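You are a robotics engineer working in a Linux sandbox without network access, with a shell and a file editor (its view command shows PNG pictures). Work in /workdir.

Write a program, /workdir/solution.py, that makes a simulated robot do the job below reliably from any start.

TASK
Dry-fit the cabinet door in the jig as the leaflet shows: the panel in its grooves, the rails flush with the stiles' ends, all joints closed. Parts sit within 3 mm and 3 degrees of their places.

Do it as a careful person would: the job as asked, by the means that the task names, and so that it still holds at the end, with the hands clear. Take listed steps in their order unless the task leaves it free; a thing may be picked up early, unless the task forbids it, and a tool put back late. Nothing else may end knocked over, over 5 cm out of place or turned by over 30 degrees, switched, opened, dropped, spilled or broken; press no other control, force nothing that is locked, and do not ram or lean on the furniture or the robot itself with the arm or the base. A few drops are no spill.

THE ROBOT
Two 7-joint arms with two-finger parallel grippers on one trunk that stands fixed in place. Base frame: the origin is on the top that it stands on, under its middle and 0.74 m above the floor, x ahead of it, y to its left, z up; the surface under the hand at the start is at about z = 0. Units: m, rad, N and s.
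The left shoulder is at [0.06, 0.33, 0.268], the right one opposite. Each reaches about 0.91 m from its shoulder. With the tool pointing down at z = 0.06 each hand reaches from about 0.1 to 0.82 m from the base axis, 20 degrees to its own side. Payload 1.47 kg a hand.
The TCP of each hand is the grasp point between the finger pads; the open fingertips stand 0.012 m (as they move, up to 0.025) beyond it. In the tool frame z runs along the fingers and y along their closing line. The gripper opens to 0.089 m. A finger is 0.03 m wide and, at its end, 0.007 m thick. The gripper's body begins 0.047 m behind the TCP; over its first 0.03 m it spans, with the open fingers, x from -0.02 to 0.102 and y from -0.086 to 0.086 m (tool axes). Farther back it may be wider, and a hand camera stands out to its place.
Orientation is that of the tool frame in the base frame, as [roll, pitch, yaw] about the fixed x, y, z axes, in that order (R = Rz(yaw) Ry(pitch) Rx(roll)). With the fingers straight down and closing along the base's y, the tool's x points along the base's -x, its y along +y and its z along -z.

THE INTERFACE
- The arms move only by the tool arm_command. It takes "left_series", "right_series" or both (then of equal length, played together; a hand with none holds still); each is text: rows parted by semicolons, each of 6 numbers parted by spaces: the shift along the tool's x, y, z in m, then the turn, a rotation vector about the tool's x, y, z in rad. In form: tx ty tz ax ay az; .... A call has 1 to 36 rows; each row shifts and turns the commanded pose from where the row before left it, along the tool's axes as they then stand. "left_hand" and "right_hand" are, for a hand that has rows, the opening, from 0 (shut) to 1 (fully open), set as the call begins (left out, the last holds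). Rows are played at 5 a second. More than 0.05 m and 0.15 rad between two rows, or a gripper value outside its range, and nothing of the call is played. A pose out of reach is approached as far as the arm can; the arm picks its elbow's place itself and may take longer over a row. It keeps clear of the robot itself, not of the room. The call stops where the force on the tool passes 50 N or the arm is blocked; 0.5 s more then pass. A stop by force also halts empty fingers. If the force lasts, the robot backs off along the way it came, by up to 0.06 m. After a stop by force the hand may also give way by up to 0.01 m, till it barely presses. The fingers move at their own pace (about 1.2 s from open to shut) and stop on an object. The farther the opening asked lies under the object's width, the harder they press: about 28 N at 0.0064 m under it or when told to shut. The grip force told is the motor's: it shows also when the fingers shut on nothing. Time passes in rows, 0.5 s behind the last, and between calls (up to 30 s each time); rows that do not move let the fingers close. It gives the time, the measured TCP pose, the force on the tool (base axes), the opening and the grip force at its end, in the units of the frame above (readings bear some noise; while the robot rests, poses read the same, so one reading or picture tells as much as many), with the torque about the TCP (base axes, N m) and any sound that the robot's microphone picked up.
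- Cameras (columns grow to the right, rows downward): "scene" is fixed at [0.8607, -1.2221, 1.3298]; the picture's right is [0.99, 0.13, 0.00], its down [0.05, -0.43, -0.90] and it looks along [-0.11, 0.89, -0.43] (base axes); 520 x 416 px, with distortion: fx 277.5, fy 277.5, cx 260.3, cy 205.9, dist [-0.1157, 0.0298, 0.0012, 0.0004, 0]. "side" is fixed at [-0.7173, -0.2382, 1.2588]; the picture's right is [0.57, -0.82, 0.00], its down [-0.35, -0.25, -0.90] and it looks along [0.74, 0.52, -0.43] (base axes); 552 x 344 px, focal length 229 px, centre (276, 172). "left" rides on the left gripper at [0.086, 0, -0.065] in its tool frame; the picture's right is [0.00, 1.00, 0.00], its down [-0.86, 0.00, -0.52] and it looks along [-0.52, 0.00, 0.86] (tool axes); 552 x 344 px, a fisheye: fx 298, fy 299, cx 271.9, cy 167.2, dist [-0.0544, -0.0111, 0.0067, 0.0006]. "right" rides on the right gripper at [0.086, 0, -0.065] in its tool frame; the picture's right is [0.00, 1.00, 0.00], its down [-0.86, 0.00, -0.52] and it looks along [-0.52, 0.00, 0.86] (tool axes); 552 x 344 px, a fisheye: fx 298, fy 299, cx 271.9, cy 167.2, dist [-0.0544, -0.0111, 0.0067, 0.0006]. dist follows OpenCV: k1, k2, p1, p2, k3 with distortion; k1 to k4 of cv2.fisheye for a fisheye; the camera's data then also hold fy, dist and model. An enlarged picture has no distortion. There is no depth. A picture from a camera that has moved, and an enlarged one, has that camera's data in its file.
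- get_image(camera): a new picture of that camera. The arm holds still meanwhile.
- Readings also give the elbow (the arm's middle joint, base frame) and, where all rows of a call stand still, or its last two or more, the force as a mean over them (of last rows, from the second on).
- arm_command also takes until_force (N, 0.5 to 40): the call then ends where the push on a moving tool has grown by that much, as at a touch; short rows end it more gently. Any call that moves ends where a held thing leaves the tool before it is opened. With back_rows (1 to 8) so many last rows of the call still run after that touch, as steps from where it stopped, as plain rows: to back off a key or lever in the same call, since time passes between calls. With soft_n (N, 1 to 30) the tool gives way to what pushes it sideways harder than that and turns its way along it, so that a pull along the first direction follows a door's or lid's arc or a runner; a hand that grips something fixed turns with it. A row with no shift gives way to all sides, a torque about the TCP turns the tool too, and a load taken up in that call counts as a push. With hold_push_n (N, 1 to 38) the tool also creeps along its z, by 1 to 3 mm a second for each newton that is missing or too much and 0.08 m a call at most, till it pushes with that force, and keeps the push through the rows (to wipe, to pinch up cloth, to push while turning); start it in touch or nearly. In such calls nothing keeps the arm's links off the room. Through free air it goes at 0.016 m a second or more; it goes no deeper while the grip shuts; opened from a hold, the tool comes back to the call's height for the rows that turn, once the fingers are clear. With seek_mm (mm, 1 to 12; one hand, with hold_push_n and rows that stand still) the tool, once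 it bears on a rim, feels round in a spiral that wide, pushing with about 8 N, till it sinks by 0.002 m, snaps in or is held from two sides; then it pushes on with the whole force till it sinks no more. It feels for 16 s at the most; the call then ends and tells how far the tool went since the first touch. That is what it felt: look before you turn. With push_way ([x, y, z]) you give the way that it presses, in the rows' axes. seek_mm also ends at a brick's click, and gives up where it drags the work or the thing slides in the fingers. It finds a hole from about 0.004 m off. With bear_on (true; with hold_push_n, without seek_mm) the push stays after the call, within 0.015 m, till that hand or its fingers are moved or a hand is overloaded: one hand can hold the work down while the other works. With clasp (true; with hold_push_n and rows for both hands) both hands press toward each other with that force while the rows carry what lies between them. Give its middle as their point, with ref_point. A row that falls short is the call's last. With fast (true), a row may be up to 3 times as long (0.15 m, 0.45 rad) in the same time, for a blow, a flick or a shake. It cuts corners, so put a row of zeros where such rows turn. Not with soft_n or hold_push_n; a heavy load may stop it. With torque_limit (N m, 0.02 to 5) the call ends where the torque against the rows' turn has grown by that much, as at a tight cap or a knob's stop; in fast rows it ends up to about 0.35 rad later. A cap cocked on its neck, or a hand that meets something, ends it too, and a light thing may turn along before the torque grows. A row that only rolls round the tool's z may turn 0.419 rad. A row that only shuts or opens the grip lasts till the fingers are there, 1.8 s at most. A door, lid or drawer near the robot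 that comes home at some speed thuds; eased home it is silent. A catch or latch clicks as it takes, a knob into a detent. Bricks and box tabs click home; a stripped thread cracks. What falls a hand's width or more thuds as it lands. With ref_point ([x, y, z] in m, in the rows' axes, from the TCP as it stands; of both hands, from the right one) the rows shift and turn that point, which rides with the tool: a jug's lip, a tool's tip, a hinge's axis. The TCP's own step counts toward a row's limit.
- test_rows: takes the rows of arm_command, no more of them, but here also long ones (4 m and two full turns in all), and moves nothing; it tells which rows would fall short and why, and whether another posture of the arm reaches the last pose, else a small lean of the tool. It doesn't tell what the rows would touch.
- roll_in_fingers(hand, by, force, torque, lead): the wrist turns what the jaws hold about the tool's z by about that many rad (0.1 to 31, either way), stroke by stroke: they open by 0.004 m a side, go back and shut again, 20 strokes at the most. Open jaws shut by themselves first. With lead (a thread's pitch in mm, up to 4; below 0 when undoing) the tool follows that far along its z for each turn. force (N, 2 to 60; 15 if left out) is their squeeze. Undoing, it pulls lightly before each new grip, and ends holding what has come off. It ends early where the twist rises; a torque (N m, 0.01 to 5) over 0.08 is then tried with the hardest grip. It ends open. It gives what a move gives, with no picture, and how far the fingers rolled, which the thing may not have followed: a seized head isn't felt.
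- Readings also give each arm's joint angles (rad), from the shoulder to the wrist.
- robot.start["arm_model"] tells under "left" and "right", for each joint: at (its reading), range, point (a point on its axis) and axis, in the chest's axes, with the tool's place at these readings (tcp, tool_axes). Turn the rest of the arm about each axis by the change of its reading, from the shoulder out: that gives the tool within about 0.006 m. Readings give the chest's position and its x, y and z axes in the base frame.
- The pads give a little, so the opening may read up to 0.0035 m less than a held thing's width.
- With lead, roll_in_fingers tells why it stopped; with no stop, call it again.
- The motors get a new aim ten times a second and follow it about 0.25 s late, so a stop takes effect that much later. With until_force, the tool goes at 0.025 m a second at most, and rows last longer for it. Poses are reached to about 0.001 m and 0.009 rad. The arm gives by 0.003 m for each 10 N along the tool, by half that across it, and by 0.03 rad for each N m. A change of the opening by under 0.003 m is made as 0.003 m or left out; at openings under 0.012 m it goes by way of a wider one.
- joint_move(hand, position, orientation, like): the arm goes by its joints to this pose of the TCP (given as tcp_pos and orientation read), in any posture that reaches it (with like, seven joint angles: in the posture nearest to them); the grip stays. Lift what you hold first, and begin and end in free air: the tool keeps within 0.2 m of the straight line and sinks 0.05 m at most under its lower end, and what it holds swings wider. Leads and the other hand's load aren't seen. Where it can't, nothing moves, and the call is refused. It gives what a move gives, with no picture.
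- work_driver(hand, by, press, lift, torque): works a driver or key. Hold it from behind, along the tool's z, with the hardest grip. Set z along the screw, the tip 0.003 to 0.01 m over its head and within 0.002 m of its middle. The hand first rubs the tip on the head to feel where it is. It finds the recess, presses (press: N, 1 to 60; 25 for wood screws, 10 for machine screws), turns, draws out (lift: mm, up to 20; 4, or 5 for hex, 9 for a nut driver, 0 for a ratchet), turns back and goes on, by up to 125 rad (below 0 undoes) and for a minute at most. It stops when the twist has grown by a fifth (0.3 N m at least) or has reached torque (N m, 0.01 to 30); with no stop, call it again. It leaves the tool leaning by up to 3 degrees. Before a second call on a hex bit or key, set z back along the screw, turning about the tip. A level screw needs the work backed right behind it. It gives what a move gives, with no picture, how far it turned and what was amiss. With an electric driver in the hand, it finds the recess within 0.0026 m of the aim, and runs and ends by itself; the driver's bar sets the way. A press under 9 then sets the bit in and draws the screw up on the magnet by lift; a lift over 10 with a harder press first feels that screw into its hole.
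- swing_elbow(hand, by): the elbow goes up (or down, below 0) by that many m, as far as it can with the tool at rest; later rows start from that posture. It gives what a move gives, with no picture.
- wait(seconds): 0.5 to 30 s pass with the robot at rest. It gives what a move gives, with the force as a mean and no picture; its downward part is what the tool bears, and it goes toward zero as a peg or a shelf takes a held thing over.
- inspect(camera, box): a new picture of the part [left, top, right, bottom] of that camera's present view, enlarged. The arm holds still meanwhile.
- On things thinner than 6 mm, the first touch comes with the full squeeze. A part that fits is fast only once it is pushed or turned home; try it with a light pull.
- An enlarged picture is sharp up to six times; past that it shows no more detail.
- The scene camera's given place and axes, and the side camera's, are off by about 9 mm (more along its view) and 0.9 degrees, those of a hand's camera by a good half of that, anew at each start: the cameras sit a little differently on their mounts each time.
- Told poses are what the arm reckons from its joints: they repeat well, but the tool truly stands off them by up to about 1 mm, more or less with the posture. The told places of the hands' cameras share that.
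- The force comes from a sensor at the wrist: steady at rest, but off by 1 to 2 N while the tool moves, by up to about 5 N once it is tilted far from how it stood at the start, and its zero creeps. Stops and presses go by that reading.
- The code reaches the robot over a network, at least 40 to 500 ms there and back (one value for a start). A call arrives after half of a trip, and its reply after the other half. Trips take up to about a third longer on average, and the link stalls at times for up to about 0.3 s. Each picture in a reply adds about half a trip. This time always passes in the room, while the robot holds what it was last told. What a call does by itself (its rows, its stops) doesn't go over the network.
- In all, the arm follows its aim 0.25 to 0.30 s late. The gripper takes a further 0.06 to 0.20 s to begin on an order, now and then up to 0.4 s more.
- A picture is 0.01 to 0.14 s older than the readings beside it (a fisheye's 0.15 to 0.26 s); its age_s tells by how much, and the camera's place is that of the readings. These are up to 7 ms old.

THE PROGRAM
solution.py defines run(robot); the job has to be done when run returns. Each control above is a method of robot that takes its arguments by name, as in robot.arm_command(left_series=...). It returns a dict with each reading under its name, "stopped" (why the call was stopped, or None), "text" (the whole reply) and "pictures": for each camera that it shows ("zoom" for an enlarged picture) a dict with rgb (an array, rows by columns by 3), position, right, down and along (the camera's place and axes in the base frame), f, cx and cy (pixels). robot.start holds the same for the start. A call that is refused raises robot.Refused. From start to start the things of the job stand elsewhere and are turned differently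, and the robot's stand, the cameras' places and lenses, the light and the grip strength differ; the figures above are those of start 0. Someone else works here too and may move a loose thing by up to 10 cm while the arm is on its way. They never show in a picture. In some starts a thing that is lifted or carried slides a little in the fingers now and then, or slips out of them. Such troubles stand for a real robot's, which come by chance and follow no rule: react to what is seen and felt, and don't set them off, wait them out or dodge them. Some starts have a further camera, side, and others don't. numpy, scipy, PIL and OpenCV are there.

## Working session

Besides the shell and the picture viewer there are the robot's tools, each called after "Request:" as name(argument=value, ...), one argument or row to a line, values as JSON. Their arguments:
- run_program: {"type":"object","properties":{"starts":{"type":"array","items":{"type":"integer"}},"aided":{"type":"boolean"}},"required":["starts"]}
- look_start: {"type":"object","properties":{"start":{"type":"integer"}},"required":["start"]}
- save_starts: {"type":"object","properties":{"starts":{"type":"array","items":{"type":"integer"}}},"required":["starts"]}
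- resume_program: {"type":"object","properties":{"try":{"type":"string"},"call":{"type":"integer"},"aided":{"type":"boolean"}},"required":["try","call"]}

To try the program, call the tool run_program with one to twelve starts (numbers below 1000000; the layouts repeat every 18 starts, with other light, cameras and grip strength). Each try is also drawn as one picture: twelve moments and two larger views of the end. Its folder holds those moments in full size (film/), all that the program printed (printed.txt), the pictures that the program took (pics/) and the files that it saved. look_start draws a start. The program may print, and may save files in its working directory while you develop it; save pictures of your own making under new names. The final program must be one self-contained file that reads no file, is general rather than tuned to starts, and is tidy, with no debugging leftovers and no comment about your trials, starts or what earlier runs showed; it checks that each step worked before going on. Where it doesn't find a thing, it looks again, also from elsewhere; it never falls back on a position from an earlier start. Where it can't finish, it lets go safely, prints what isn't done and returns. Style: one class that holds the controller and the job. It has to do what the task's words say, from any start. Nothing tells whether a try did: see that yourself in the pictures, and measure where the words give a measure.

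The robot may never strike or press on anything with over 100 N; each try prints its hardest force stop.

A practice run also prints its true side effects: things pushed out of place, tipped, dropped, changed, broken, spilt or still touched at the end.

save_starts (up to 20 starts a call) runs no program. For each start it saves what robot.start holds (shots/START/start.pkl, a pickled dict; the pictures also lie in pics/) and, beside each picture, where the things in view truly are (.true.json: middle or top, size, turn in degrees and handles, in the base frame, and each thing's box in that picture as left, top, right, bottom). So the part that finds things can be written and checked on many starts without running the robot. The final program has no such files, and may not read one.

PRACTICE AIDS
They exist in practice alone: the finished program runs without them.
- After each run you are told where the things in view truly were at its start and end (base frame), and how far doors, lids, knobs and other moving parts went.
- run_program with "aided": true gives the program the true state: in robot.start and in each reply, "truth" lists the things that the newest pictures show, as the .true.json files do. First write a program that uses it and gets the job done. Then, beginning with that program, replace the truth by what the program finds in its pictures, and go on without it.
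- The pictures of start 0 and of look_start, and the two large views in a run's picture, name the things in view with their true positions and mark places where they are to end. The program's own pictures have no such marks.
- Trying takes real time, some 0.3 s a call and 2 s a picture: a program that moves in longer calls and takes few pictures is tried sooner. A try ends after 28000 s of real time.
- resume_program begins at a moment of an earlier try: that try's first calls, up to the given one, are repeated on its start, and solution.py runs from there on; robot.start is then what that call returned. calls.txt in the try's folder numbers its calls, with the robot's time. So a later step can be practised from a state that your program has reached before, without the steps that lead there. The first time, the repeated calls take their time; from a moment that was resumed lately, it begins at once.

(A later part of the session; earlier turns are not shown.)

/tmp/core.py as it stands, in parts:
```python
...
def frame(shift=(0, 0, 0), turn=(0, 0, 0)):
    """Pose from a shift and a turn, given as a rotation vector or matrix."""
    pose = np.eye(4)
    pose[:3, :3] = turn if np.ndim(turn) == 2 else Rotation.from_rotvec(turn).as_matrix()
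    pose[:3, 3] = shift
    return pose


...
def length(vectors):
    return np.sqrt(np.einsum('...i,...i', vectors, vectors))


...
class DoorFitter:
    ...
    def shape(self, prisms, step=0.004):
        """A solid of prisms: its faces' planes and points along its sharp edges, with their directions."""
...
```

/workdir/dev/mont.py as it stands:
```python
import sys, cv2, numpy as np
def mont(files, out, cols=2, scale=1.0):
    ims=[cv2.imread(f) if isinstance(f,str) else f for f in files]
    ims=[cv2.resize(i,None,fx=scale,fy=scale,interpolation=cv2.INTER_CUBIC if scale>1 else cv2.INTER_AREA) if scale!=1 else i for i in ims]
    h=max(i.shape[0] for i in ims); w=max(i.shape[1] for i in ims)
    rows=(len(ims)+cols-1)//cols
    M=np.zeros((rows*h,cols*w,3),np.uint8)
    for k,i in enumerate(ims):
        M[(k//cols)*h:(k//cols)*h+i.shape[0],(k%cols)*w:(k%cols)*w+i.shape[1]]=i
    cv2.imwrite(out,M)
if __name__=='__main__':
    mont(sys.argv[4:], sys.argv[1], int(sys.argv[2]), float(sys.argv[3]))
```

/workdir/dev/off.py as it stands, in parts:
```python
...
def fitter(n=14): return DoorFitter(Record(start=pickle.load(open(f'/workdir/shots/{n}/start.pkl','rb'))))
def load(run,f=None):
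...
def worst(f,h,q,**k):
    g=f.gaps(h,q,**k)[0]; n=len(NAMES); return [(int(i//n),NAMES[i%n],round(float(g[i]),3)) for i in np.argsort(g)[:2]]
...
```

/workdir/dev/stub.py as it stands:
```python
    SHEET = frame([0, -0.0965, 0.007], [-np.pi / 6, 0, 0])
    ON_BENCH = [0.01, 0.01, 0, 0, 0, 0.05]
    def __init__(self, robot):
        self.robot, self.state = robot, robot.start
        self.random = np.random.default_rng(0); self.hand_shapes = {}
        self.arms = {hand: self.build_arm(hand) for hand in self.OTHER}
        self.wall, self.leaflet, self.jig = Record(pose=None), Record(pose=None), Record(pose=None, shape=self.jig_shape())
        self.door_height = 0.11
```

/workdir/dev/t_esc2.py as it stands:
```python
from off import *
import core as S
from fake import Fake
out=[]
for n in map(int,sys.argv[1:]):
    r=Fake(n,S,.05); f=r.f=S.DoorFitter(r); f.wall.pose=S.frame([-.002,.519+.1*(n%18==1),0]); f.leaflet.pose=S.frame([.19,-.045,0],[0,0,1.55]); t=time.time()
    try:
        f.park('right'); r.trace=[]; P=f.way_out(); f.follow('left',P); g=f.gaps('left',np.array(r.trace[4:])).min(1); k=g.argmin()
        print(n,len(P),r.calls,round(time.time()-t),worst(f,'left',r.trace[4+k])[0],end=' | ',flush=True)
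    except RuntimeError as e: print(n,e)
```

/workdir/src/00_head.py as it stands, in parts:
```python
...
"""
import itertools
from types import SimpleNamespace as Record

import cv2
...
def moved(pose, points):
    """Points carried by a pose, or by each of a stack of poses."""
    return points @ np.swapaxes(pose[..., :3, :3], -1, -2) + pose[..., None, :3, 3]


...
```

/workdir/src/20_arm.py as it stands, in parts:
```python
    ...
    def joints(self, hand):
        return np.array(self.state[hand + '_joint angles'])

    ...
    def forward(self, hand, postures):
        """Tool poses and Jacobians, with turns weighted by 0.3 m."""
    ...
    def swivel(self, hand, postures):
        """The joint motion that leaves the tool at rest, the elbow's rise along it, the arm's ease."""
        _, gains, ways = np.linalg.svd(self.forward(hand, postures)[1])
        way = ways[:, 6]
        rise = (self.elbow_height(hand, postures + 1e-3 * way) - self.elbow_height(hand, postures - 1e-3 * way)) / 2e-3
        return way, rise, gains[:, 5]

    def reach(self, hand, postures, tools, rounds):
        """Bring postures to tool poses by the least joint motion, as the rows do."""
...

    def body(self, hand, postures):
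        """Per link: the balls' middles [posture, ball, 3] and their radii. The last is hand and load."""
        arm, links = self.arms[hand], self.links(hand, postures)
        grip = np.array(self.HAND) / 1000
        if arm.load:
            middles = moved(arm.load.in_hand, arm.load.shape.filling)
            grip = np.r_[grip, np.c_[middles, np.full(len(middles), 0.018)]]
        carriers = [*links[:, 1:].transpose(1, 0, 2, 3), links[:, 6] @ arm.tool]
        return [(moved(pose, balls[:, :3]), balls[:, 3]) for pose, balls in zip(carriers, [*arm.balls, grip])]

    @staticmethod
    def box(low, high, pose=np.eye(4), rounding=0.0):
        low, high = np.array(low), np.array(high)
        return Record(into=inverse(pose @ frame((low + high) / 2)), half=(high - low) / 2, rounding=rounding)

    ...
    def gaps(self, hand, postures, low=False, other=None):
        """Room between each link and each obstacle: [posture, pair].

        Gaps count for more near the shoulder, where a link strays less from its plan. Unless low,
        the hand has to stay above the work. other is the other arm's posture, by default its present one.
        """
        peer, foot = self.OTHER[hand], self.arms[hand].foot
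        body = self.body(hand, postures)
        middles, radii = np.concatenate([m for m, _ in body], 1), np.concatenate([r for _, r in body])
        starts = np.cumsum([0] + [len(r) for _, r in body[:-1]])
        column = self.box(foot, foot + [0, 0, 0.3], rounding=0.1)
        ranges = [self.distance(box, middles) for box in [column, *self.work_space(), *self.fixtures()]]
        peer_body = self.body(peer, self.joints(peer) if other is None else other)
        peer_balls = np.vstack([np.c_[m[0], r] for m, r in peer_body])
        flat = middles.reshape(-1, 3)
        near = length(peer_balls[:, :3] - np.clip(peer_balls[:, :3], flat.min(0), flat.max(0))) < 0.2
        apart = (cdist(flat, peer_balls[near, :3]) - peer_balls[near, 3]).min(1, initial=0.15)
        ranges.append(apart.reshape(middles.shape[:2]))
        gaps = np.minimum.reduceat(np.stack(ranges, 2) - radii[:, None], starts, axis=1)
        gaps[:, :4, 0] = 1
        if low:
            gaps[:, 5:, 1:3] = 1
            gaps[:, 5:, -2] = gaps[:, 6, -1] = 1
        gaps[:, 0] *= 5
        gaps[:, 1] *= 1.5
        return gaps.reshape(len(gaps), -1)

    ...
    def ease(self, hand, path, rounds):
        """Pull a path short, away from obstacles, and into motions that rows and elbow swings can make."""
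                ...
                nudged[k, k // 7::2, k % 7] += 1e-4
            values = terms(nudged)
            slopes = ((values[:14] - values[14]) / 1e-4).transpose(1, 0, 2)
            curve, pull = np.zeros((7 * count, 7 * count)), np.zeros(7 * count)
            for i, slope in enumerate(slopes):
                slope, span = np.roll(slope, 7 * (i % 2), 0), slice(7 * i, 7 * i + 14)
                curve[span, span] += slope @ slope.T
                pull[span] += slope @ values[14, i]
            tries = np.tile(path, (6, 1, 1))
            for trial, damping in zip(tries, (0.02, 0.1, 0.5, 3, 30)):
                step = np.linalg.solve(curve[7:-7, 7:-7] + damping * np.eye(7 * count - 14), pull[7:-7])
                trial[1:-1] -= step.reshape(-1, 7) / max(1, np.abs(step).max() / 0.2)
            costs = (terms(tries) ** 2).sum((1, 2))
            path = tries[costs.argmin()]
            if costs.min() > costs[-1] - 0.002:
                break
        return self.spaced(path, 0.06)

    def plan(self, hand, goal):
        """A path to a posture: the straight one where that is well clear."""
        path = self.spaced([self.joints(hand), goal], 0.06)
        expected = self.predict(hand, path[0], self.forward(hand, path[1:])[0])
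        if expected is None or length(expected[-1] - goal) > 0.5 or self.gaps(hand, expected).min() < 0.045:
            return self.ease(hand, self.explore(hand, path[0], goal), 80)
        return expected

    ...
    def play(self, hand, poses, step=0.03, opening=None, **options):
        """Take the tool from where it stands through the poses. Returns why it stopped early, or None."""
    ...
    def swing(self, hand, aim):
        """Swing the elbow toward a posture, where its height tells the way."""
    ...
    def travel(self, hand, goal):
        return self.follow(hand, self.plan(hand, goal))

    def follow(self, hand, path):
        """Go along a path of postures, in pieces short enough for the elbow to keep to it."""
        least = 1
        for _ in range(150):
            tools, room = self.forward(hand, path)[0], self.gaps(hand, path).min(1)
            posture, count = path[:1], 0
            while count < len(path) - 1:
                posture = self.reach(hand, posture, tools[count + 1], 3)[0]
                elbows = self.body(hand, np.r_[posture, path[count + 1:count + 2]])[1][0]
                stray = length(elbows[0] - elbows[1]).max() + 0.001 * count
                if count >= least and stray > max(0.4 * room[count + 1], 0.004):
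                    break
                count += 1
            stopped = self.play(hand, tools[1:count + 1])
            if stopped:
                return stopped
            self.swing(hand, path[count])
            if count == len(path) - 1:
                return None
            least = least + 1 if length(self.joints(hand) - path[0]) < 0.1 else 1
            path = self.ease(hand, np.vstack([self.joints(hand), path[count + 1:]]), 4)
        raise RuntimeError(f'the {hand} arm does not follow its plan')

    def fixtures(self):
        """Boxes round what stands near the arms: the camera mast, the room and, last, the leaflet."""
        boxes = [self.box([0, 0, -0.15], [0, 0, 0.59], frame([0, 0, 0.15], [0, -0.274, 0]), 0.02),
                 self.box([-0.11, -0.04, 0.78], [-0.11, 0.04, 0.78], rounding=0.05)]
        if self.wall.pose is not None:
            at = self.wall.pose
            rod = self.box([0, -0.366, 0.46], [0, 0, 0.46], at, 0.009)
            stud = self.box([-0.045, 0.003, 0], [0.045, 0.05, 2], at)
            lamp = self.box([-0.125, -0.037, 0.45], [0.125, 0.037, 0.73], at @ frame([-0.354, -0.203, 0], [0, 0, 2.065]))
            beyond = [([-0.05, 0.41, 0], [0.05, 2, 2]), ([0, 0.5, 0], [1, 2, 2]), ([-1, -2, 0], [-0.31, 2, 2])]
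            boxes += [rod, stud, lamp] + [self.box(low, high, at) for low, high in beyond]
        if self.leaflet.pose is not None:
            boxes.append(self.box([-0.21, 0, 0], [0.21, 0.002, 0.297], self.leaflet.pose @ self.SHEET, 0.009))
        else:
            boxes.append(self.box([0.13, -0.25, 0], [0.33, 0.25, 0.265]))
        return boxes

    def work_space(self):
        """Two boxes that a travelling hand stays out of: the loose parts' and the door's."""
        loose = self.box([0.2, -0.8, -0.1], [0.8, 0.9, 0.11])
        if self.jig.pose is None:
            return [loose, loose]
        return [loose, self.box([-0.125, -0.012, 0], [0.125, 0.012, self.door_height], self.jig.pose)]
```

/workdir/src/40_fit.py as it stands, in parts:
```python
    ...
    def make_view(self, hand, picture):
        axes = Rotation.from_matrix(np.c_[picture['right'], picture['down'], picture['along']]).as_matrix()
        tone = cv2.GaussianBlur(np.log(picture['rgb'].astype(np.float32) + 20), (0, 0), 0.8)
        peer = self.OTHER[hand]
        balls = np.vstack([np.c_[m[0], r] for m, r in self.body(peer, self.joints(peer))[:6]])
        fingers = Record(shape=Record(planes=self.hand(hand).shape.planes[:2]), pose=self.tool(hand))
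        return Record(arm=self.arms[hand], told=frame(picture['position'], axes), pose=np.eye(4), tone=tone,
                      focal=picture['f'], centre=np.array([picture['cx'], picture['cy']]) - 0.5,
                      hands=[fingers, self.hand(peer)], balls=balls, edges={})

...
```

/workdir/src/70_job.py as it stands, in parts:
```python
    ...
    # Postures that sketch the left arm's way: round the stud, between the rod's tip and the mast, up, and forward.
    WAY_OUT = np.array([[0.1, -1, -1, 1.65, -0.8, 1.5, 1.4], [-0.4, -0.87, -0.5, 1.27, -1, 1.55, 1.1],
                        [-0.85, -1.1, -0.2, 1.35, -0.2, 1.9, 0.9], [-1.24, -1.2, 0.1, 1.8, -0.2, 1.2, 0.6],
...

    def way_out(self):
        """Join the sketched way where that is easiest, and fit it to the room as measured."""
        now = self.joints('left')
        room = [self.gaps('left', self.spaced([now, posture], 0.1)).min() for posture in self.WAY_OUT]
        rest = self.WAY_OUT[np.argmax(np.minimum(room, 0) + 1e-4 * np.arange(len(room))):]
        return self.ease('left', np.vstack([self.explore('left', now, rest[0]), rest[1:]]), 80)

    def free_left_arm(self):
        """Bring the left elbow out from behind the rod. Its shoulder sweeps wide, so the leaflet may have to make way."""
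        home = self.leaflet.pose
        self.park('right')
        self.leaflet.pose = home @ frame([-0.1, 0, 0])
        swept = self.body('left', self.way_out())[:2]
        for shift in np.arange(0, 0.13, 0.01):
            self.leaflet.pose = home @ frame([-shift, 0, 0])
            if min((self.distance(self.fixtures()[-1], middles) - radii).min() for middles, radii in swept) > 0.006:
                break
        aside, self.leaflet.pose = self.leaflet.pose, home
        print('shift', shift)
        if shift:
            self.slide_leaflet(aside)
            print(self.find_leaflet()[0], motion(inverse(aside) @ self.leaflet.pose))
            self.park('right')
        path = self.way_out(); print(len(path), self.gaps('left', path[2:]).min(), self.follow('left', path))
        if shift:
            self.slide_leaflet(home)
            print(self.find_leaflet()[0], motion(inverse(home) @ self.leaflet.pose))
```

Request:
run_program(
  starts=[4,6,8,10,14,15,16,17,41],
  aided=true,
)

```text
start 4: the program ran to its end; ended at 448 s after 199 calls; force stops 0; side effects: none; picture: runs/020_start4/film.png
truly, at the start (base frame, m): door jig middle [0.503, 0.039, 0.055], turned -91.0 degrees; grooved stile middle [0.452, -0.172, 0.029], turned 6.0 degrees; tenoned rail middle [0.367, 0.371, 0.047], turned -97.0 degrees; tenoned rail middle [0.463, 0.261, 0.014], turned 101.0 degrees; thin door panel middle [0.444, 0.387, 0.056], turned 92.0 degrees; grooved stile middle [0.516, -0.335, 0.038], turned -179.0 degrees; rail board middle [0.489, 0.389, 0.012], turned 92.0 degrees; leaflet middle [0.206, 0.033, 0.133], turned 92.0 degrees; stile board middle [0.516, -0.3, 0.011], turned 91.0 degrees
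truly, at the end (base frame, m): door jig middle [0.503, 0.039, 0.055], turned -91.0 degrees; grooved stile middle [0.452, -0.172, 0.029], turned 6.0 degrees; tenoned rail middle [0.367, 0.371, 0.047], turned -97.0 degrees; tenoned rail middle [0.463, 0.261, 0.014], turned 101.0 degrees; thin door panel middle [0.444, 0.387, 0.056], turned 92.0 degrees; grooved stile middle [0.516, -0.335, 0.038], turned -179.0 degrees; rail board middle [0.489, 0.389, 0.012], turned 92.0 degrees; stile board middle [0.516, -0.3, 0.011], turned 91.0 degrees
0.8 0.78 0.65 [-0.0009  0.5277 -0.0011]
shift 0.07
0.7513571999267705 [ 0.0009  0.0015  0.     -0.      0.     -0.0045]
126 0.006761036259534149 None
0.7664620386158177 [-0.002   0.0004  0.     -0.     -0.     -0.0082]
cpu 29 calls 199 pics 25

start 6: the program ran to its end; ended at 530 s after 234 calls; force stops 0; side effects: none; picture: runs/020_start6/film.png
truly, at the start (base frame, m): door jig middle [0.446, 0.035, 0.055], turned 142.0 degrees; grooved stile middle [0.511, -0.151, 0.029], turned 175.0 degrees; tenoned rail middle [0.359, 0.338, 0.047], turned 43.0 degrees; tenoned rail middle [0.613, 0.275, 0.047], turned 58.0 degrees; thin door panel middle [0.42, 0.349, 0.056], turned 82.0 degrees; grooved stile middle [0.505, -0.344, 0.038], turned -171.0 degrees; leaflet middle [0.165, 0.003, 0.133], turned 87.0 degrees; stile board middle [0.499, -0.31, 0.011], turned 99.0 degrees
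truly, at the end (base frame, m): door jig middle [0.446, 0.035, 0.055], turned 142.0 degrees; grooved stile middle [0.511, -0.151, 0.029], turned 175.0 degrees; tenoned rail middle [0.359, 0.338, 0.047], turned 43.0 degrees; tenoned rail middle [0.613, 0.275, 0.047], turned 58.0 degrees; thin door panel middle [0.42, 0.349, 0.056], turned 82.0 degrees; grooved stile middle [0.505, -0.344, 0.038], turned -171.0 degrees; rail board middle [0.465, 0.343, 0.012], turned 82.0 degrees; stile board middle [0.499, -0.31, 0.011], turned 99.0 degrees
truly, parts that move: work light head turns from 0 (shut) to 60 (open) degrees: 0 at the start, 0 to 0 on the way, 0 at the end
0.78 0.8 0.68 [ 0.0002  0.5213 -0.0026]
shift 0.06
0.8023860881107654 [-0.0015 -0.0003 -0.      0.     -0.      0.003 ]
160 0.0069951941473153575 None
0.7713220297926037 [ 0.0016  0.0027  0.     -0.      0.      0.0059]
cpu 30 calls 234 pics 25

start 8: the program ran to its end; ended at 471 s after 193 calls; force stops 0; side effects: none; picture: runs/020_start8/film.png
truly, at the start (base frame, m): door jig middle [0.499, 0.01, 0.055], turned 126.0 degrees; grooved stile middle [0.542, -0.356, 0.029], turned 179.0 degrees; tenoned rail middle [0.628, 0.252, 0.047], turned 96.0 degrees; tenoned rail middle [0.406, 0.293, 0.047], turned 24.0 degrees; thin door panel middle [0.432, 0.387, 0.056], turned 112.0 degrees; grooved stile middle [0.47, -0.284, 0.038], turned -177.0 degrees; leaflet middle [0.208, 0.033, 0.133], turned 89.0 degrees; stile board middle [0.468, -0.249, 0.011], turned 93.0 degrees; rail board middle [0.473, 0.404, 0.012], turned 112.0 degrees
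truly, at the end (base frame, m): door jig middle [0.499, 0.01, 0.055], turned 126.0 degrees; grooved stile middle [0.542, -0.356, 0.029], turned 179.0 degrees; tenoned rail middle [0.628, 0.252, 0.047], turned 96.0 degrees; tenoned rail middle [0.406, 0.293, 0.047], turned 24.0 degrees; thin door panel middle [0.432, 0.387, 0.056], turned 112.0 degrees; grooved stile middle [0.47, -0.284, 0.038], turned -177.0 degrees; rail board middle [0.473, 0.404, 0.012], turned 112.0 degrees; stile board middle [0.468, -0.249, 0.011], turned 93.0 degrees
0.8 0.83 0.75 [-0.0012  0.5202 -0.0009]
shift 0.07
0.801513634864844 [ 0.0014  0.0008 -0.     -0.      0.      0.0085]
129 0.007276735109989583 None
0.8245077233572738 [-0.0001  0.0009  0.     -0.     -0.      0.0032]
cpu 29 calls 193 pics 25

start 10: the program ran to its end; ended at 591 s after 244 calls; force stops 0; side effects: none; picture: runs/020_start10/film.png
truly, at the start (base frame, m): door jig middle [0.551, 0.03, 0.055], turned -64.0 degrees; grooved stile middle [0.482, -0.263, 0.038], turned -160.0 degrees; tenoned rail middle [0.363, 0.28, 0.047], turned -108.0 degrees; tenoned rail middle [0.495, 0.459, 0.047], turned -151.0 degrees; thin door panel middle [0.442, 0.351, 0.056], turned 86.0 degrees; grooved stile middle [0.506, -0.329, 0.038], turned -160.0 degrees; rail board middle [0.487, 0.348, 0.012], turned 86.0 degrees; leaflet middle [0.206, -0.017, 0.133], turned 86.0 degrees; stile board middle [0.494, -0.296, 0.011], turned 110.0 degrees
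truly, at the end (base frame, m): door jig middle [0.551, 0.03, 0.055], turned -64.0 degrees; grooved stile middle [0.482, -0.263, 0.038], turned -160.0 degrees; tenoned rail middle [0.363, 0.28, 0.047], turned -108.0 degrees; tenoned rail middle [0.495, 0.459, 0.047], turned -151.0 degrees; thin door panel middle [0.442, 0.351, 0.056], turned 86.0 degrees; grooved stile middle [0.506, -0.329, 0.038], turned -160.0 degrees; rail board middle [0.487, 0.348, 0.012], turned 86.0 degrees; stile board middle [0.494, -0.296, 0.011], turned 110.0 degrees
0.53 0.8 0.61 [-0.0021  0.5197  0.0002]
shift 0.02
0.7897206598232493 [-0.0001  0.0003  0.     -0.      0.      0.0125]
127 0.008314660764095337 None
0.793292143264459 [0.0002 0.0006 0.     0.     0.     0.0128]
cpu 28 calls 244 pics 25

start 14: the program ran to its end; ended at 250 s after 110 calls; force stops 0; side effects: pressed on rag rail with the arm or base; picture: runs/020_start14/film.png
truly, at the start (base frame, m): door jig middle [0.455, 0.03, 0.055], turned 117.0 degrees; grooved stile middle [0.518, -0.375, 0.033], turned 19.0 degrees; tenoned rail middle [0.373, 0.409, 0.047], turned -56.0 degrees; tenoned rail middle [0.475, 0.237, 0.015], turned 140.0 degrees; thin door panel middle [0.445, 0.36, 0.056], turned 90.0 degrees; grooved stile middle [0.524, -0.279, 0.038], turned 173.0 degrees; leaflet middle [0.186, -0.047, 0.133], turned 86.0 degrees
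truly, at the end (base frame, m): door jig middle [0.455, 0.03, 0.055], turned 117.0 degrees; grooved stile middle [0.518, -0.375, 0.033], turned 19.0 degrees; tenoned rail middle [0.373, 0.409, 0.047], turned -56.0 degrees; tenoned rail middle [0.475, 0.237, 0.015], turned 140.0 degrees; thin door panel middle [0.445, 0.36, 0.056], turned 90.0 degrees; grooved stile middle [0.524, -0.279, 0.038], turned 173.0 degrees; rail board middle [0.49, 0.36, 0.012], turned 90.0 degrees; stile board middle [0.528, -0.244, 0.011], turned 83.0 degrees
ne [-1.485, -0.25, 0.208, 1.604, 0.363, 1.211, 1.375]
!! 57 wait the left upper arm leant on something, up to 41 N [-1.485, -0.248, 0.208, 1.606, 0.363, 1.21, 1.374]
!! 59 arm_command the left upper arm leant on something, up to 57 N [-1.485, -0.248, 0.206, 1.606, 0.356, 1.222, 1.37]
!! 59 arm_command stopped in row 1 (left hand): the arm was blocked (upper arm on something outside); the commanded pose is now the measured one [-1.485, -0.248, 0.206, 1.606, 0.356, 1.222, 1.37]
!! 60 wait the left upper arm leant on something, up to 42 N [-1.485, -0.248, 0.206, 1.606, 0.354, 1.22, 1.37]
!! 62 arm_command the left upper arm leant on something, up to 53 N [-1.487, -0.251, 0.208, 1.611, 0.34, 1.216, 1.374]
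!! 62 arm_command stopped in row 1 (left hand): the arm was blocked (upper arm on something outside); the commanded pose is now the measured one [-1.487, -0.251, 0.208, 1.611, 0.34, 1.216, 1.374]
!! 63 wait the left upper arm leant on something, up to 41 N [-1.487, -0.25, 0.206, 1.613, 0.34, 1.215, 1.372]
!! 65 arm_command the left upper arm leant on something, up to 53 N [-1.489, -0.255, 0.211, 1.613, 0.328, 1.21, 1.388]
!! 65 arm_command stopped in row 2 (left hand): the arm was blocked; the commanded pose is now the measured one [-1.489, -0.255, 0.211, 1.613, 0.328, 1.21, 1.388]
!! 66 wait the left upper arm leant on something, up to 43 N [-1.489, -0.255, 0.209, 1.613, 0.328, 1.21, 1.386]
!! 68 arm_command the left upper arm leant on something, up to 42 N [-1.496, -0.262, 0.208, 1.628, 0.281, 1.218, 1.379]
!! 68 arm_command stopped in row 1 (left hand): the arm was blocked (upper arm on something outside); the commanded pose is now the measured one [-1.496, -0.262, 0.208, 1.628, 0.281, 1.218, 1.379]
!! 69 wait the left upper arm leant on something, up to 31 N [-1.496, -0.262, 0.208, 1.63, 0.279, 1.218, 1.379]
!! 71 arm_command the left upper arm leant on something, up to 29 N [-1.501, -0.253, 0.209, 1.644, 0.229, 1.239, 1.384]
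!! 73 arm_command the left upper arm leant on something, up to 13 N [-1.518, -0.318, 0.216, 1.653, 0.15, 1.288, 1.461]
!! 73 arm_command stopped in row 3 (left hand): the arm was blocked; the commanded pose is now the measured one [-1.518, -0.318, 0.216, 1.653, 0.15, 1.288, 1.461]
!! 74 wait the left upper arm leant on something, up to 15 N [-1.518, -0.318, 0.216, 1.653, 0.15, 1.288, 1.461]
!! 76 arm_command the left upper arm leant on something, up to 28 N [-1.525, -0.346, 0.227, 1.656, 0.103, 1.286, 1.482]
cpu 35 calls 110 pics 21

start 15: the program ran to its end; ended at 464 s after 196 calls; force stops 0; side effects: none; picture: runs/020_start15/film.png
truly, at the start (base frame, m): 
truly, at the end (base frame, m): 
0.8 0.8 0.67 [-0.0008  0.5233 -0.0043]
shift 0.02
0.7814158983071312 [-0.0009  0.0004 -0.     -0.      0.     -0.0086]
121 0.007807000948684719 None
0.770420252164967 [-0.0003  0.0001 -0.      0.     -0.     -0.0059]
cpu 32 calls 196 pics 25

start 16: the program ran to its end; ended at 273 s after 102 calls; force stops 0; side effects: none; picture: runs/020_start16/film.png
truly, at the start (base frame, m): door jig middle [0.455, 0.062, 0.055], turned 92.0 degrees; grooved stile middle [0.435, -0.13, 0.029], turned -2.0 degrees; tenoned rail middle [0.36, 0.395, 0.047], turned -65.0 degrees; tenoned rail middle [0.588, 0.302, 0.047], turned -149.0 degrees; thin door panel middle [0.44, 0.372, 0.056], turned 90.0 degrees; grooved stile middle [0.485, -0.311, 0.038], turned 166.0 degrees; leaflet middle [0.177, -0.046, 0.133], turned 87.0 degrees
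truly, at the end (base frame, m): door jig middle [0.455, 0.062, 0.055], turned 92.0 degrees; grooved stile middle [0.435, -0.13, 0.029], turned -2.0 degrees; tenoned rail middle [0.36, 0.395, 0.047], turned -65.0 degrees; tenoned rail middle [0.588, 0.302, 0.047], turned -149.0 degrees; thin door panel middle [0.44, 0.372, 0.056], turned 90.0 degrees; grooved stile middle [0.485, -0.311, 0.038], turned 166.0 degrees; rail board middle [0.485, 0.372, 0.012], turned 90.0 degrees; stile board middle [0.494, -0.277, 0.011], turned 76.0 degrees
0.84 0.8 0.77 [-0.001   0.5238 -0.0029]
shift 0.0
104 0.014778711231211685 None
cpu 17 calls 102 pics 21

start 17: the program ran to its end; ended at 458 s after 167 calls; force stops 0; side effects: none; picture: runs/020_start17/film.png
truly, at the start (base frame, m): door jig middle [0.475, -0.006, 0.055], turned -169.0 degrees; grooved stile middle [0.442, -0.203, 0.037], turned -30.0 degrees; tenoned rail middle [0.631, 0.34, 0.047], turned 99.0 degrees; tenoned rail middle [0.513, 0.494, 0.047], turned -170.0 degrees; thin door panel middle [0.443, 0.301, 0.056], turned 65.0 degrees; grooved stile middle [0.476, -0.323, 0.038], turned 175.0 degrees; rail board middle [0.484, 0.282, 0.012], turned 65.0 degrees; leaflet middle [0.198, 0.042, 0.133], turned 88.0 degrees; stile board middle [0.479, -0.288, 0.011], turned 85.0 degrees
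truly, at the end (base frame, m): door jig middle [0.475, -0.006, 0.055], turned -169.0 degrees; grooved stile middle [0.442, -0.203, 0.037], turned -30.0 degrees; tenoned rail middle [0.631, 0.34, 0.047], turned 99.0 degrees; tenoned rail middle [0.513, 0.494, 0.047], turned -170.0 degrees; thin door panel middle [0.443, 0.301, 0.056], turned 65.0 degrees; grooved stile middle [0.476, -0.323, 0.038], turned 175.0 degrees; rail board middle [0.484, 0.282, 0.012], turned 65.0 degrees; stile board middle [0.479, -0.288, 0.011], turned 85.0 degrees
0.79 0.73 0.67 [-0.0023  0.5193 -0.0008]
shift 0.09
0.6909411809209635 [ 0.0113  0.0005  0.      0.     -0.      0.0054]
130 0.00847062161841743 None
0.7574648687903168 [-0.0129 -0.001   0.      0.     -0.      0.0019]
cpu 27 calls 167 pics 25

start 41: the program ran to its end; ended at 423 s after 182 calls; force stops 0; side effects: none; picture: runs/020_start41/film.png
truly, at the start (base frame, m): door jig middle [0.45, 0.02, 0.055], turned 25.0 degrees; grooved stile middle [0.435, -0.205, 0.01], turned 14.0 degrees; tenoned rail middle [0.611, 0.449, 0.047], turned 74.0 degrees; tenoned rail middle [0.586, 0.337, 0.047], turned 83.0 degrees; thin door panel middle [0.421, 0.341, 0.056], turned 114.0 degrees; grooved stile middle [0.511, -0.339, 0.038], turned -161.0 degrees; leaflet middle [0.174, 0.041, 0.133], turned 89.0 degrees; rail board middle [0.462, 0.359, 0.012], turned 114.0 degrees
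truly, at the end (base frame, m): door jig middle [0.45, 0.02, 0.055], turned 25.0 degrees; grooved stile middle [0.435, -0.205, 0.01], turned 14.0 degrees; tenoned rail middle [0.611, 0.449, 0.047], turned 74.0 degrees; tenoned rail middle [0.586, 0.337, 0.047], turned 83.0 degrees; thin door panel middle [0.421, 0.341, 0.056], turned 114.0 degrees; grooved stile middle [0.511, -0.339, 0.038], turned -161.0 degrees; rail board middle [0.462, 0.359, 0.012], turned 114.0 degrees; stile board middle [0.5, -0.306, 0.011], turned 109.0 degrees
0.82 0.81 0.83 [-0.0004  0.5199 -0.0011]
shift 0.09
0.8326128485973819 [-0.0002  0.0002  0.     -0.     -0.     -0.0098]
115 0.007230829798458151 None
0.8339575022243914 [-0.0082 -0.005   0.     -0.     -0.     -0.0169]
cpu 31 calls 182 pics 25
```

```bash
cd /workdir
head -5 runs/020_start14/printed.txt | cut -c1-230; cat > /tmp/t1.py <<'E'
from off import *
np.set_printoptions(precision=2,suppress=True,linewidth=200)
f=fitter(14); f.wall.pose=frame([-.001,.521,0]); f.leaflet.pose=frame([.186,-.047,0],[0,0,1.5])
print(f.joints('left'),worst(f,'left',f.joints('left')))
for q in ([-1.485, -0.25, 0.208, 1.604, 0.363, 1.211, 1.375],[-1.518, -0.318, 0.216, 1.653, 0.15, 1.288, 1.461],[-1.525, -0.346, 0.227, 1.656, 0.103, 1.286, 1.482]): print(worst(f,'left',np.array(q)))
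f.state=dict(f.state); f.state['right_joint angles']=[.3,0,-.5,1.6,0,1.55,0]
P=f.way_out()
for q in P[:60:4]: print(q,worst(f,'left',q)[0],f.swivel('left',q[None])[1]*100)
E
dev/py /tmp/t1.py; sed -n 48,58p runs/020_start14/calls.txt
```

```text
0.82 0.8 0.74 [ 0.0007  0.5254 -0.0065]
shift 0.0
!! 52 arm_command the left upper arm leant on something, up to 47 N [-1.457, -0.223, 0.25, 1.63, 0.431, 1.356, 1.309]
!! 53 arm_command the left upper arm leant on something, up to 59 N [-1.463, -0.222, 0.241, 1.63, 0.384, 1.351, 1.328]
!! 53 arm_command stopped in row 1 (left hand): the arm was blocked (upper arm on something outside); the commanded pose is now the measured one [-1.463, -0.222, 0.241, 1.63, 0.384, 1.351, 1.328]
[-1.66 -0.29  0.41  2.13  0.12  1.28  1.84] [(1, 'rod', 0.016), (3, 'stud', 0.043)]
[(1, 'rod', 0.001), (3, 'stud', 0.025)]
[(1, 'rod', 0.001), (3, 'stud', 0.016)]
[(1, 'rod', 0.0), (3, 'stud', 0.018)]
[-1.66 -0.29  0.41  2.13  0.12  1.28  1.84] (1, 'rod', 0.016) [0.71]
[-1.71 -0.44  0.42  2.08  0.05  1.28  1.96] (1, 'rod', 0.023) [1.56]
[-1.75 -0.58  0.43  2.02 -0.03  1.25  2.02] (1, 'rod', 0.035) [2.67]
[-1.76 -0.68  0.56  1.91 -0.09  1.21  2.08] (1, 'rod', 0.046) [4.37]
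[-1.77 -0.68  0.73  1.75 -0.1   1.15  2.  ] (1, 'rod', 0.052) [5.35]
[-1.81 -0.59  0.83  1.59 -0.1   1.1   1.87] (1, 'rod', 0.056) [4.87]
[-1.86 -0.48  0.86  1.45 -0.12  1.11  1.76] (1, 'rod', 0.053) [3.64]
[-1.82 -0.36  0.81  1.34 -0.07  1.11  1.61] (1, 'rod', 0.038) [2.1]
[-1.72 -0.25  0.75  1.31  0.1   1.06  1.48] (1, 'rod', 0.024) [0.97]
[-1.63 -0.12  0.77  1.31  0.23  1.04  1.34] (1, 'rod', 0.016) [-0.26]
[-1.54  0.    0.84  1.32  0.31  1.05  1.3 ] (1, 'rod', 0.014) [0.]
[-1.42  0.11  0.94  1.33  0.36  1.04  1.27] (1, 'rod', 0.019) [0.23]
[-1.29  0.21  1.04  1.34  0.44  1.02  1.25] (1, 'rod', 0.031) [0.87]
[-1.19  0.33  1.1   1.36  0.46  0.9   1.09] (1, 'rod', 0.05) [1.87]
[-1.09  0.4   1.11  1.4   0.36  0.71  0.8 ] (1, 'rod', 0.069) [2.5]
48 111.3 s arm_command
49 112.8 s arm_command
50 113.9 s arm_command
51 115.1 s arm_command
52 116.6 s arm_command
53 121.1 s arm_command
54 123.3 s arm_command
55 127.1 s arm_command
56 128.5 s arm_command
57 129.8 s wait
58 130.0 s inspect
```

```bash
cd /workdir && python3 - <<'E'
p='src/20_arm.py'; s=open(p).read()
a=s.index("    def follow"); b=s.index("    def fixtures")
s=s[:a]+'''    def follow(self, hand, path):
        """Go along a path of postures, in pieces short enough for the elbow to keep to it."""
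        least, setbacks, came = 1, 0, [self.tool(hand)]
        for _ in range(200):
            tools, expected = self.forward(hand, path[:60])[0], path[:1]
            for tool in tools[1:]:
                expected = np.r_[expected, self.reach(hand, expected[-1:], tool, 3)[0]]
            room, steps = self.gaps(hand, expected).min(1), np.arange(len(tools))
            stray = length(self.body(hand, expected)[1][0] - self.body(hand, path[:60])[1][0]).max(1) + 0.001 * steps
            safe = ((stray < 0.4 * room) | (steps <= least)) & (room > min(0.006, room[0] - 5e-4))
            count = np.cumprod(safe).sum() - 1
            if count and not self.play(hand, tools[1:count + 1]):
                self.swing(hand, path[count])
                if count == len(path) - 1:
                    return
                came += list(tools[1:count + 1])
                least = least + 1 if length(self.joints(hand) - path[0]) < 0.1 else 1
                path = self.ease(hand, np.vstack([self.joints(hand), path[count + 1:]]), 4)
                continue
            got = length(expected[:count + 1] - self.joints(hand)).argmin()
            came += list(tools[1:got + 1])
            self.play(hand, came[:-8:-1], 0.015)
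            came, setbacks = came[:-6] or came[:1], setbacks + 1
            if setbacks > 3:
                break
            path = self.ease(hand, np.vstack([self.joints(hand), path[got:]]), 60)
        raise RuntimeError(f'the {hand} arm does not get through')

'''+s[b:]
s=s.replace("        return self.follow(hand, self.plan(hand, goal))","        self.follow(hand, self.plan(hand, goal))")
s=s.replace("tries = np.tile(path, (6, 1, 1))","tries = np.tile(path, (7, 1, 1))").replace("(0.02, 0.1, 0.5, 3, 30)","(0.03, 0.2, 1, 5, 30, 300)")
open(p,'w').write(s)
E
cat > /tmp/t1.py <<'E'
from off import *
np.set_printoptions(precision=2,suppress=True,linewidth=200)
f=fitter(45); f.wall.pose=frame([-.001,.521,0]); f.leaflet.pose=frame([.186,-.05,0],[0,0,1.55])
f.state=dict(f.state); f.state['right_joint angles']=[.3,0,-.5,1.6,0,1.55,0]
f.WAY_OUT=np.vstack([f.WAY_OUT[:5],[[-1.8,-.6,.83,1.6,-.1,1.1,.3],[-1.8,-.33,.8,1.33,0,1.1,.2],[-1.54,0,.95,1.32,.3,1.05,.1],[-1.2,.33,1.1,1.36,.46,.9,0],[-.7,.7,.6,1.2,.4,1.2,0],[0.1,.65,-.3,1.1,0,1.55,0]]])
P=f.way_out()
for i in range(6): P=f.ease('left',P,60); print(f.gaps('left',P[5:]).min().round(4),len(P),end='; ')
print()
for q in P[::6]: print(q,worst(f,'left',q)[0],f.swivel('left',q[None])[1]*100,f.forward('left',q)[0][0][:3,3])
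E
dev/py /tmp/t1.py
```

```text
0.0141 185; 0.014 187; 0.014 187; 0.0141 189; 0.0141 190; 0.014 191; 
[ 0.47 -0.92 -1.37  1.61 -0.91  1.7   2.19] (6, 'far', 0.003) [-11.04] [0.07 0.85 0.3 ]
[ 0.38 -1.08 -1.28  1.68 -0.7   1.77  2.04] (2, 'stud', 0.051) [-12.89] [0.09 0.79 0.29]
[ 0.19 -0.97 -1.12  1.56 -0.73  1.8   1.66] (6, 'far', 0.055) [-10.63] [0.01 0.79 0.39]
[ 0.03 -0.84 -1.02  1.41 -0.86  1.76  1.31] (2, 'back', 0.053) [-7.93] [-0.08  0.8   0.49]
[-0.21 -0.81 -0.82  1.29 -0.9   1.78  1.1 ] (2, 'back', 0.044) [-5.88] [-0.16  0.74  0.59]
[-0.41 -0.86 -0.56  1.33 -0.99  1.84  0.93] (2, 'back', 0.049) [-4.52] [-0.18  0.66  0.65]
[-0.61 -0.93 -0.36  1.49 -1.11  1.93  0.82] (2, 'lamp', 0.038) [-3.53] [-0.19  0.58  0.66]
[-0.79 -1.04 -0.18  1.64 -1.15  2.06  0.79] (2, 'lamp', 0.039) [-1.99] [-0.19  0.49  0.65]
[-0.87 -1.17 -0.09  1.7  -0.88  2.36  0.73] (2, 'lamp', 0.056) [-0.92] [-0.15  0.39  0.57]
[-0.86 -1.2  -0.06  1.68 -0.32  2.39  0.84] (6, 'rod', 0.053) [-0.68] [-0.03  0.36  0.55]
[-0.83 -1.19  0.04  1.69  0.04  1.98  0.93] (2, 'mast', 0.056) [0.55] [0.11 0.35 0.62]
[-0.89 -1.15  0.18  1.78 -0.04  1.52  0.85] (2, 'mast', 0.051) [2.72] [0.2  0.39 0.68]
[-1.14 -1.22  0.34  1.75 -0.22  1.42  0.85] (2, 'rod', 0.025) [4.98] [0.2  0.38 0.73]
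[-1.44 -1.3   0.48  1.72 -0.26  1.39  0.83] (2, 'rod', 0.037) [6.92] [0.24 0.35 0.73]
[-1.66 -1.25  0.68  1.65 -0.3   1.28  0.68] (2, 'rod', 0.05) [8.51] [0.34 0.38 0.73]
[-1.78 -1.05  0.79  1.59 -0.26  1.2   0.52] (2, 'rod', 0.052) [8.31] [0.4  0.47 0.72]
[-1.77 -0.82  0.82  1.54 -0.18  1.15  0.4 ] (2, 'rod', 0.059) [6.75] [0.42 0.55 0.7 ]
[-1.77 -0.59  0.83  1.5  -0.13  1.12  0.33] (1, 'rod', 0.051) [4.65] [0.42 0.62 0.68]
[-1.75 -0.35  0.87  1.48 -0.05  1.1   0.26] (1, 'rod', 0.034) [2.35] [0.44 0.68 0.62]
[-1.66 -0.14  0.96  1.47  0.05  1.11  0.19] (1, 'rod', 0.018) [0.49] [0.51 0.66 0.54]
[-1.52  0.06  1.09  1.47  0.09  1.11  0.17] (1, 'rod', 0.015) [-0.13] [0.59 0.57 0.49]
[-1.34  0.26  1.19  1.47  0.12  1.12  0.15] (1, 'rod', 0.031) [1.74] [0.65 0.45 0.44]
[-1.22  0.47  1.28  1.48  0.24  1.17  0.07] (1, 'rod', 0.062) [4.21] [0.66 0.33 0.42]
[-1.03  0.66  1.28  1.51  0.37  1.23 -0.02] (2, 'peer', 0.107) [-6.28] [0.64 0.21 0.38]
[-0.78  0.79  1.19  1.52  0.51  1.32 -0.14] (2, 'peer', 0.107) [-7.24] [0.59 0.1  0.34]
[-0.5   0.9   1.08  1.52  0.67  1.41 -0.27] (2, 'peer', 0.107) [-7.54] [ 0.52 -0.01  0.31]
[-0.22  0.98  0.95  1.47  0.86  1.42 -0.42] (6, 'door', 0.087) [-6.97] [ 0.47 -0.11  0.29]
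[-0.03  0.97  0.76  1.3   0.91  1.24 -0.52] (6, 'door', 0.057) [-4.71] [ 0.54 -0.15  0.25]
[ 0.04  0.92  0.53  1.12  0.71  1.03 -0.47] (6, 'door', 0.058) [-2.44] [ 0.68 -0.07  0.22]
[ 0.08  0.87  0.25  1.03  0.44  0.9  -0.38] (6, 'door', 0.058) [-0.87] [0.79 0.07 0.21]
[ 0.12  0.82 -0.04  1.04  0.16  0.94 -0.24] (6, 'door', 0.058) [0.28] [0.81 0.24 0.2 ]
[ 0.14  0.74 -0.26  1.08 -0.05  1.25 -0.1 ] (6, 'door', 0.068) [1.06] [0.74 0.39 0.21]
```

```bash
cd /workdir && python3 - <<'E'
p='src/70_job.py'; s=open(p).read()
a=s.index("    WAY_OUT ="); b=s.index("    def way_out")
s=s[:a]+'''    WAY_OUT = np.array([[0.15, -0.95, -1.1, 1.55, -0.75, 1.75, 1.6], [-0.25, -0.82, -0.8, 1.3, -0.9, 1.8, 1.1],
                        [-0.8, -1.05, -0.2, 1.65, -1.1, 2.05, 0.8], [-0.85, -1.2, 0, 1.7, -0.2, 2.15, 0.85],
                        [-0.9, -1.15, 0.2, 1.78, -0.05, 1.5, 0.85], [-1.45, -1.3, 0.5, 1.72, -0.25, 1.4, 0.8],
                        [-1.78, -1.1, 0.8, 1.6, -0.25, 1.2, 0.5], [-1.75, -0.3, 0.9, 1.48, -0.05, 1.1, 0.25],
                        [-1.2, 0.45, 1.3, 1.48, 0.2, 1.15, 0.1], [-0.6, 0.75, 0.95, 1.35, 0.45, 1.35, 0],
                        [0.2, 0.55, 0.1, 1.2, 0.1, 1.45, 0]])

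'''+s[b:]
open(p,'w').write(s)
p='dev/t_esc2.py'; s=open(p).read()
s=s.replace("print(n,len(P),","print(n,f.gaps('left',P[4:]).min().round(3),").replace("-.045,0]","-.055,0]")
open(p,'w').write(s)
E
(dev/py dev/t_esc2.py $(seq 0 17) >/tmp/o1 2>&1) & dev/py dev/t_esc2.py $(seq 36 53) 32 68 70; wait; cat /tmp/o1
```

```text
36 0.016 21 32 (1, 'rod', 0.016) | 37 0.016 14 24 (1, 'rod', 0.015) | 38 0.016 25 48 (1, 'rod', 0.015) | 39 0.015 19 30 (1, 'rod', 0.015) | 40 0.015 17 31 (1, 'rod', 0.015) | 41 0.016 20 35 (1, 'rod', 0.015) | 42 0.015 24 43 (1, 'rod', 0.015) | 43 0.016 16 29 (1, 'rod', 0.015) | 44 0.015 18 33 (1, 'rod', 0.015) | 45 0.016 23 41 (1, 'rod', 0.015) | 46 0.016 19 34 (1, 'rod', 0.015) | 47 0.015 22 43 (1, 'rod', 0.015) | 48 0.015 6 8 (1, 'rod', 0.015) | 49 0.015 20 35 (1, 'rod', 0.015) | 50 0.015 25 37 (1, 'rod', 0.016) | 51 0.015 22 36 (1, 'rod', 0.015) | 52 0.015 22 35 (1, 'rod', 0.015) | 
Still running in the background as job /tmp/bash_jobs.1000/8b43a8ab8a07 (pid 5477).
```

```bash
kill -- -$(cat /tmp/bash_jobs.1000/8b43a8ab8a07/pid) 2>/dev/null; cd /workdir && cat /tmp/o1 | cut -c1-900; echo; python3 - <<'E'
p='src/20_arm.py'; s=open(p).read()
s=s.replace("if costs.min() > costs[-1] - 0.002:","if costs.min() > 0.997 * costs[-1]:")
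s=s.replace("path = self.ease(hand, np.vstack([self.joints(hand), path[count + 1:]]), 4)","path = self.rejoin(hand, path[count + 1:], 4)")
s=s.replace("path = self.ease(hand, np.vstack([self.joints(hand), path[got:]]), 60)","path = self.rejoin(hand, path[got:], 60)")
s=s.replace('''    def follow(self''','''    def rejoin(self, hand, path, rounds):
        """Bend the beginning of a path to where the arm truly is."""
        return np.vstack([self.ease(hand, np.vstack([self.joints(hand), path[:35]]), rounds), path[35:]])

    def follow(self''')
open(p,'w').write(s)
E
ps aux --sort=-%cpu | head -4 | cut -c1-150; timeout 200 dev/py dev/t_esc2.py 0 2 5 14 16 32
```

```text
0 0.016 22 35 (1, 'rod', 0.015) | 1 0.016 13 24 (1, 'rod', 0.015) | 2 0.015 23 42 (1, 'rod', 0.015) | 3 0.015 22 34 (1, 'rod', 0.015) | 4 0.015 28 43 (1, 'rod', 0.015) | 5 0.016 18 35 (1, 'rod', 0.016) | 6 0.016 25 50 (1, 'rod', 0.016) | 7 0.015 17 32 (1, 'rod', 0.015) | 8 0.016 17 31 (1, 'rod', 0.016) | 9 0.015 23 44 (1, 'rod', 0.015) | 10 0.015 21 31 (1, 'rod', 0.015) | 11 0.015 19 33 (1, 'rod', 0.015) | 12 0.016 23 36 (1, 'rod', 0.016) | 13 0.015 17 32 (1, 'rod', 0.015) | 14 0.014 7 11 (1, 'rod', 0.013) | 15 0.015 18 34 (1, 'rod', 0.015) | 16 0.015 8 12 (1, 'rod', 0.015) | 17 0.016 26 44 (1, 'rod', 0.016) | 

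USER       PID %CPU %MEM    VSZ   RSS TTY      STAT START   TIME COMMAND
root      5021  0.3  0.0      0     0 ?        I    14:23   0:15 [kdamond.0]
root         1  0.2  0.3  65192 13152 ?        S<Ll 10:03   0:55 /process_api --firecracker-init --addr 0.0.0.0:2024 --max-ws-buffer-size 32768 --bloc
0 0.016 22 26 (1, 'rod', 0.015) | 2 0.015 20 30 (1, 'rod', 0.015) | 5 0.016 20 27 (1, 'rod', 0.016) | 14 0.014 8 11 (1, 'rod', 0.013) | 16 0.015 9 11 (1, 'rod', 0.015) | 32 0.015 22 24 (1, 'rod', 0.015) | 
```

```bash
cd /workdir && timeout 200 dev/py -m cProfile -s tottime dev/t_esc2.py 5 | head -22 | cut -c1-140; time timeout 100 dev/py dev/t_esc2.py 14
```

```text
5 0.016 20 28 (1, 'rod', 0.016) |          2548169 function calls (2533290 primitive calls) in 28.018 seconds

   Ordered by: internal time

   ncalls  tottime  percall  cumtime  percall filename:lineno(function)
     4323    5.210    0.001    6.991    0.002 core.py:264(distance)
      360    4.605    0.013    4.605    0.013 {built-in method scipy.spatial._distance_pybind.cdist_euclidean}
    23680    3.688    0.000    3.688    0.000 {method 'reduce' of 'numpy.ufunc' objects}
      360    2.522    0.007   19.625    0.055 core.py:270(gaps)
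     1808    2.479    0.001    2.516    0.001 _linalg.py:1689(svd)
    23493    2.034    0.000    2.034    0.000 {built-in method numpy._core._multiarray_umath.c_einsum}
     5637    1.437    0.000    1.511    0.000 _linalg.py:382(solve)
     7844    1.166    0.000    1.230    0.000 core.py:201(links)
      360    0.565    0.002    0.565    0.002 {method 'reduceat' of 'numpy.ufunc' objects}
      360    0.473    0.001    0.475    0.001 shape_base.py:380(stack)
    12127    0.396    0.000    1.839    0.000 core.py:34(length)
     6738    0.339    0.000    0.359    0.000 core.py:29(moved)
       19    0.266    0.014   25.720    1.354 core.py:393(ease)
     5683    0.206    0.000    1.709    0.000 core.py:209(forward)
     5717    0.153    0.000    0.399    0.000 numeric.py:1556(cross)
     8978    0.138    0.000    0.181    0.000 _index_tricks_impl.py:344(__getitem__)
     4935    0.118    0.000    0.448    0.000 core.py:23(motion)
14 0.014 8 12 (1, 'rod', 0.013) | 
real	0m12.116s
user	0m11.373s
sys	0m0.612s
```

```bash
cd /workdir && python3 - <<'E'
p='src/20_arm.py'; s=open(p).read()
a=s.index("    def body(self"); b=s.index("    @staticmethod\n    def box")
s=s[:a]+'''    def body(self, hand, postures):
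        """The balls' middles [posture, link, ball, 3] and radii [link, ball]. The last link is the hand with its load."""
        arm, links = self.arms[hand], self.links(hand, postures)
        grip = np.array(self.HAND) / 1000
        if arm.load:
            middles = moved(arm.load.in_hand, arm.load.shape.filling)
            grip = np.r_[grip, np.c_[middles, np.full(len(middles), 0.02)]]
        balls = np.array([np.resize(some, (32, 4)) for some in [*arm.balls, grip]])
        return moved(np.concatenate([links[:, 1:], links[:, 6:] @ arm.tool], 1), balls[..., :3]), balls[..., 3]

'''+s[b:]
a=s.index("        peer, foot = self.OTHER[hand], self.arms[hand].foot"); b=s.index("        gaps[:, :4, 0] = 1")
s=s[:a]+'''        peer, foot = self.OTHER[hand], self.arms[hand].foot
        middles, radii = self.body(hand, postures)
        centres = middles.mean(2)
        sizes = (length(middles[0] - centres[0, :, None]) + radii).max(1)
        peer_middles, peer_radii = self.body(peer, self.joints(peer) if other is None else other)

        def to_peer(points):
            apart = cdist(points.reshape(-1, 3), peer_middles.reshape(-1, 3)) - peer_radii.ravel()
            return apart.min(1).reshape(points.shape[:-1])

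        boxes = [self.box(foot, foot + [0, 0, 0.3], rounding=0.1), *self.work_space(), *self.fixtures()]
        gaps = []
        for distance in [*(partial(self.distance, box) for box in boxes), to_peer]:
            near = np.nonzero(distance(centres) - sizes < 0.06)
            gaps.append(np.full(centres.shape[:2], 0.06))
            gaps[-1][near] = (distance(middles[near]) - radii[near[1]]).min(1, initial=0.06)
        gaps = np.stack(gaps, 2)
'''+s[b:]
s=s.replace("self.body(hand, expected)[1][0] - self.body(hand, path[:60])[1][0]).max(1)","self.body(hand, expected)[0] - self.body(hand, path[:60])[0])[:, 1].max(1)")
open(p,'w').write(s)
p='src/00_head.py'; s=open(p).read()
s=s.replace("import itertools\n","import itertools\nfrom functools import partial\n")
open(p,'w').write(s)
p='src/40_fit.py'; s=open(p).read()
s=s.replace("        balls = np.vstack([np.c_[m[0], r] for m, r in self.body(peer, self.joints(peer))[:6]])\n","        middles, radii = self.body(peer, self.joints(peer))\n        balls = np.unique(np.c_[middles[0, :6].reshape(-1, 3), radii[:6].ravel()], axis=0)\n")
open(p,'w').write(s)
p='src/70_job.py'; s=open(p).read()
s=s.replace("swept = self.body('left', self.way_out())[:2]","middles, radii = self.body('left', self.way_out())")
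s=s.replace("if min((self.distance(self.fixtures()[-1], middles) - radii).min() for middles, radii in swept) > 0.006:","if (self.distance(self.fixtures()[-1], middles) - radii)[:, :2].min() > 0.006:")
open(p,'w').write(s)
E
dev/py -c "
from off import *
print([len(b) for b in fitter().arms['left'].balls])"; timeout 200 dev/py -m cProfile -s tottime dev/t_esc2.py 5 | head -14 | cut -c1-140
```

```text
[14, 25, 27, 14, 19, 5]
5 0.016 22 12 (1, 'rod', 0.016) |          2733244 function calls (2718362 primitive calls) in 12.474 seconds

   Ordered by: internal time

   ncalls  tottime  percall  cumtime  percall filename:lineno(function)
     1850    2.233    0.001    2.261    0.001 _linalg.py:1689(svd)
     5930    1.289    0.000    1.352    0.000 _linalg.py:382(solve)
     8931    1.288    0.000    1.716    0.000 core.py:265(distance)
     8233    1.050    0.000    1.100    0.000 core.py:202(links)
    29076    0.901    0.000    0.901    0.000 {built-in method numpy._core._multiarray_umath.c_einsum}
    30042    0.859    0.000    0.859    0.000 {method 'reduce' of 'numpy.ufunc' objects}
      744    0.805    0.001    0.805    0.001 {built-in method scipy.spatial._distance_pybind.cdist_euclidean}
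     2269    0.483    0.000    0.492    0.000 core.py:30(moved)
      744    0.311    0.000    1.294    0.002 core.py:283(to_peer)
```

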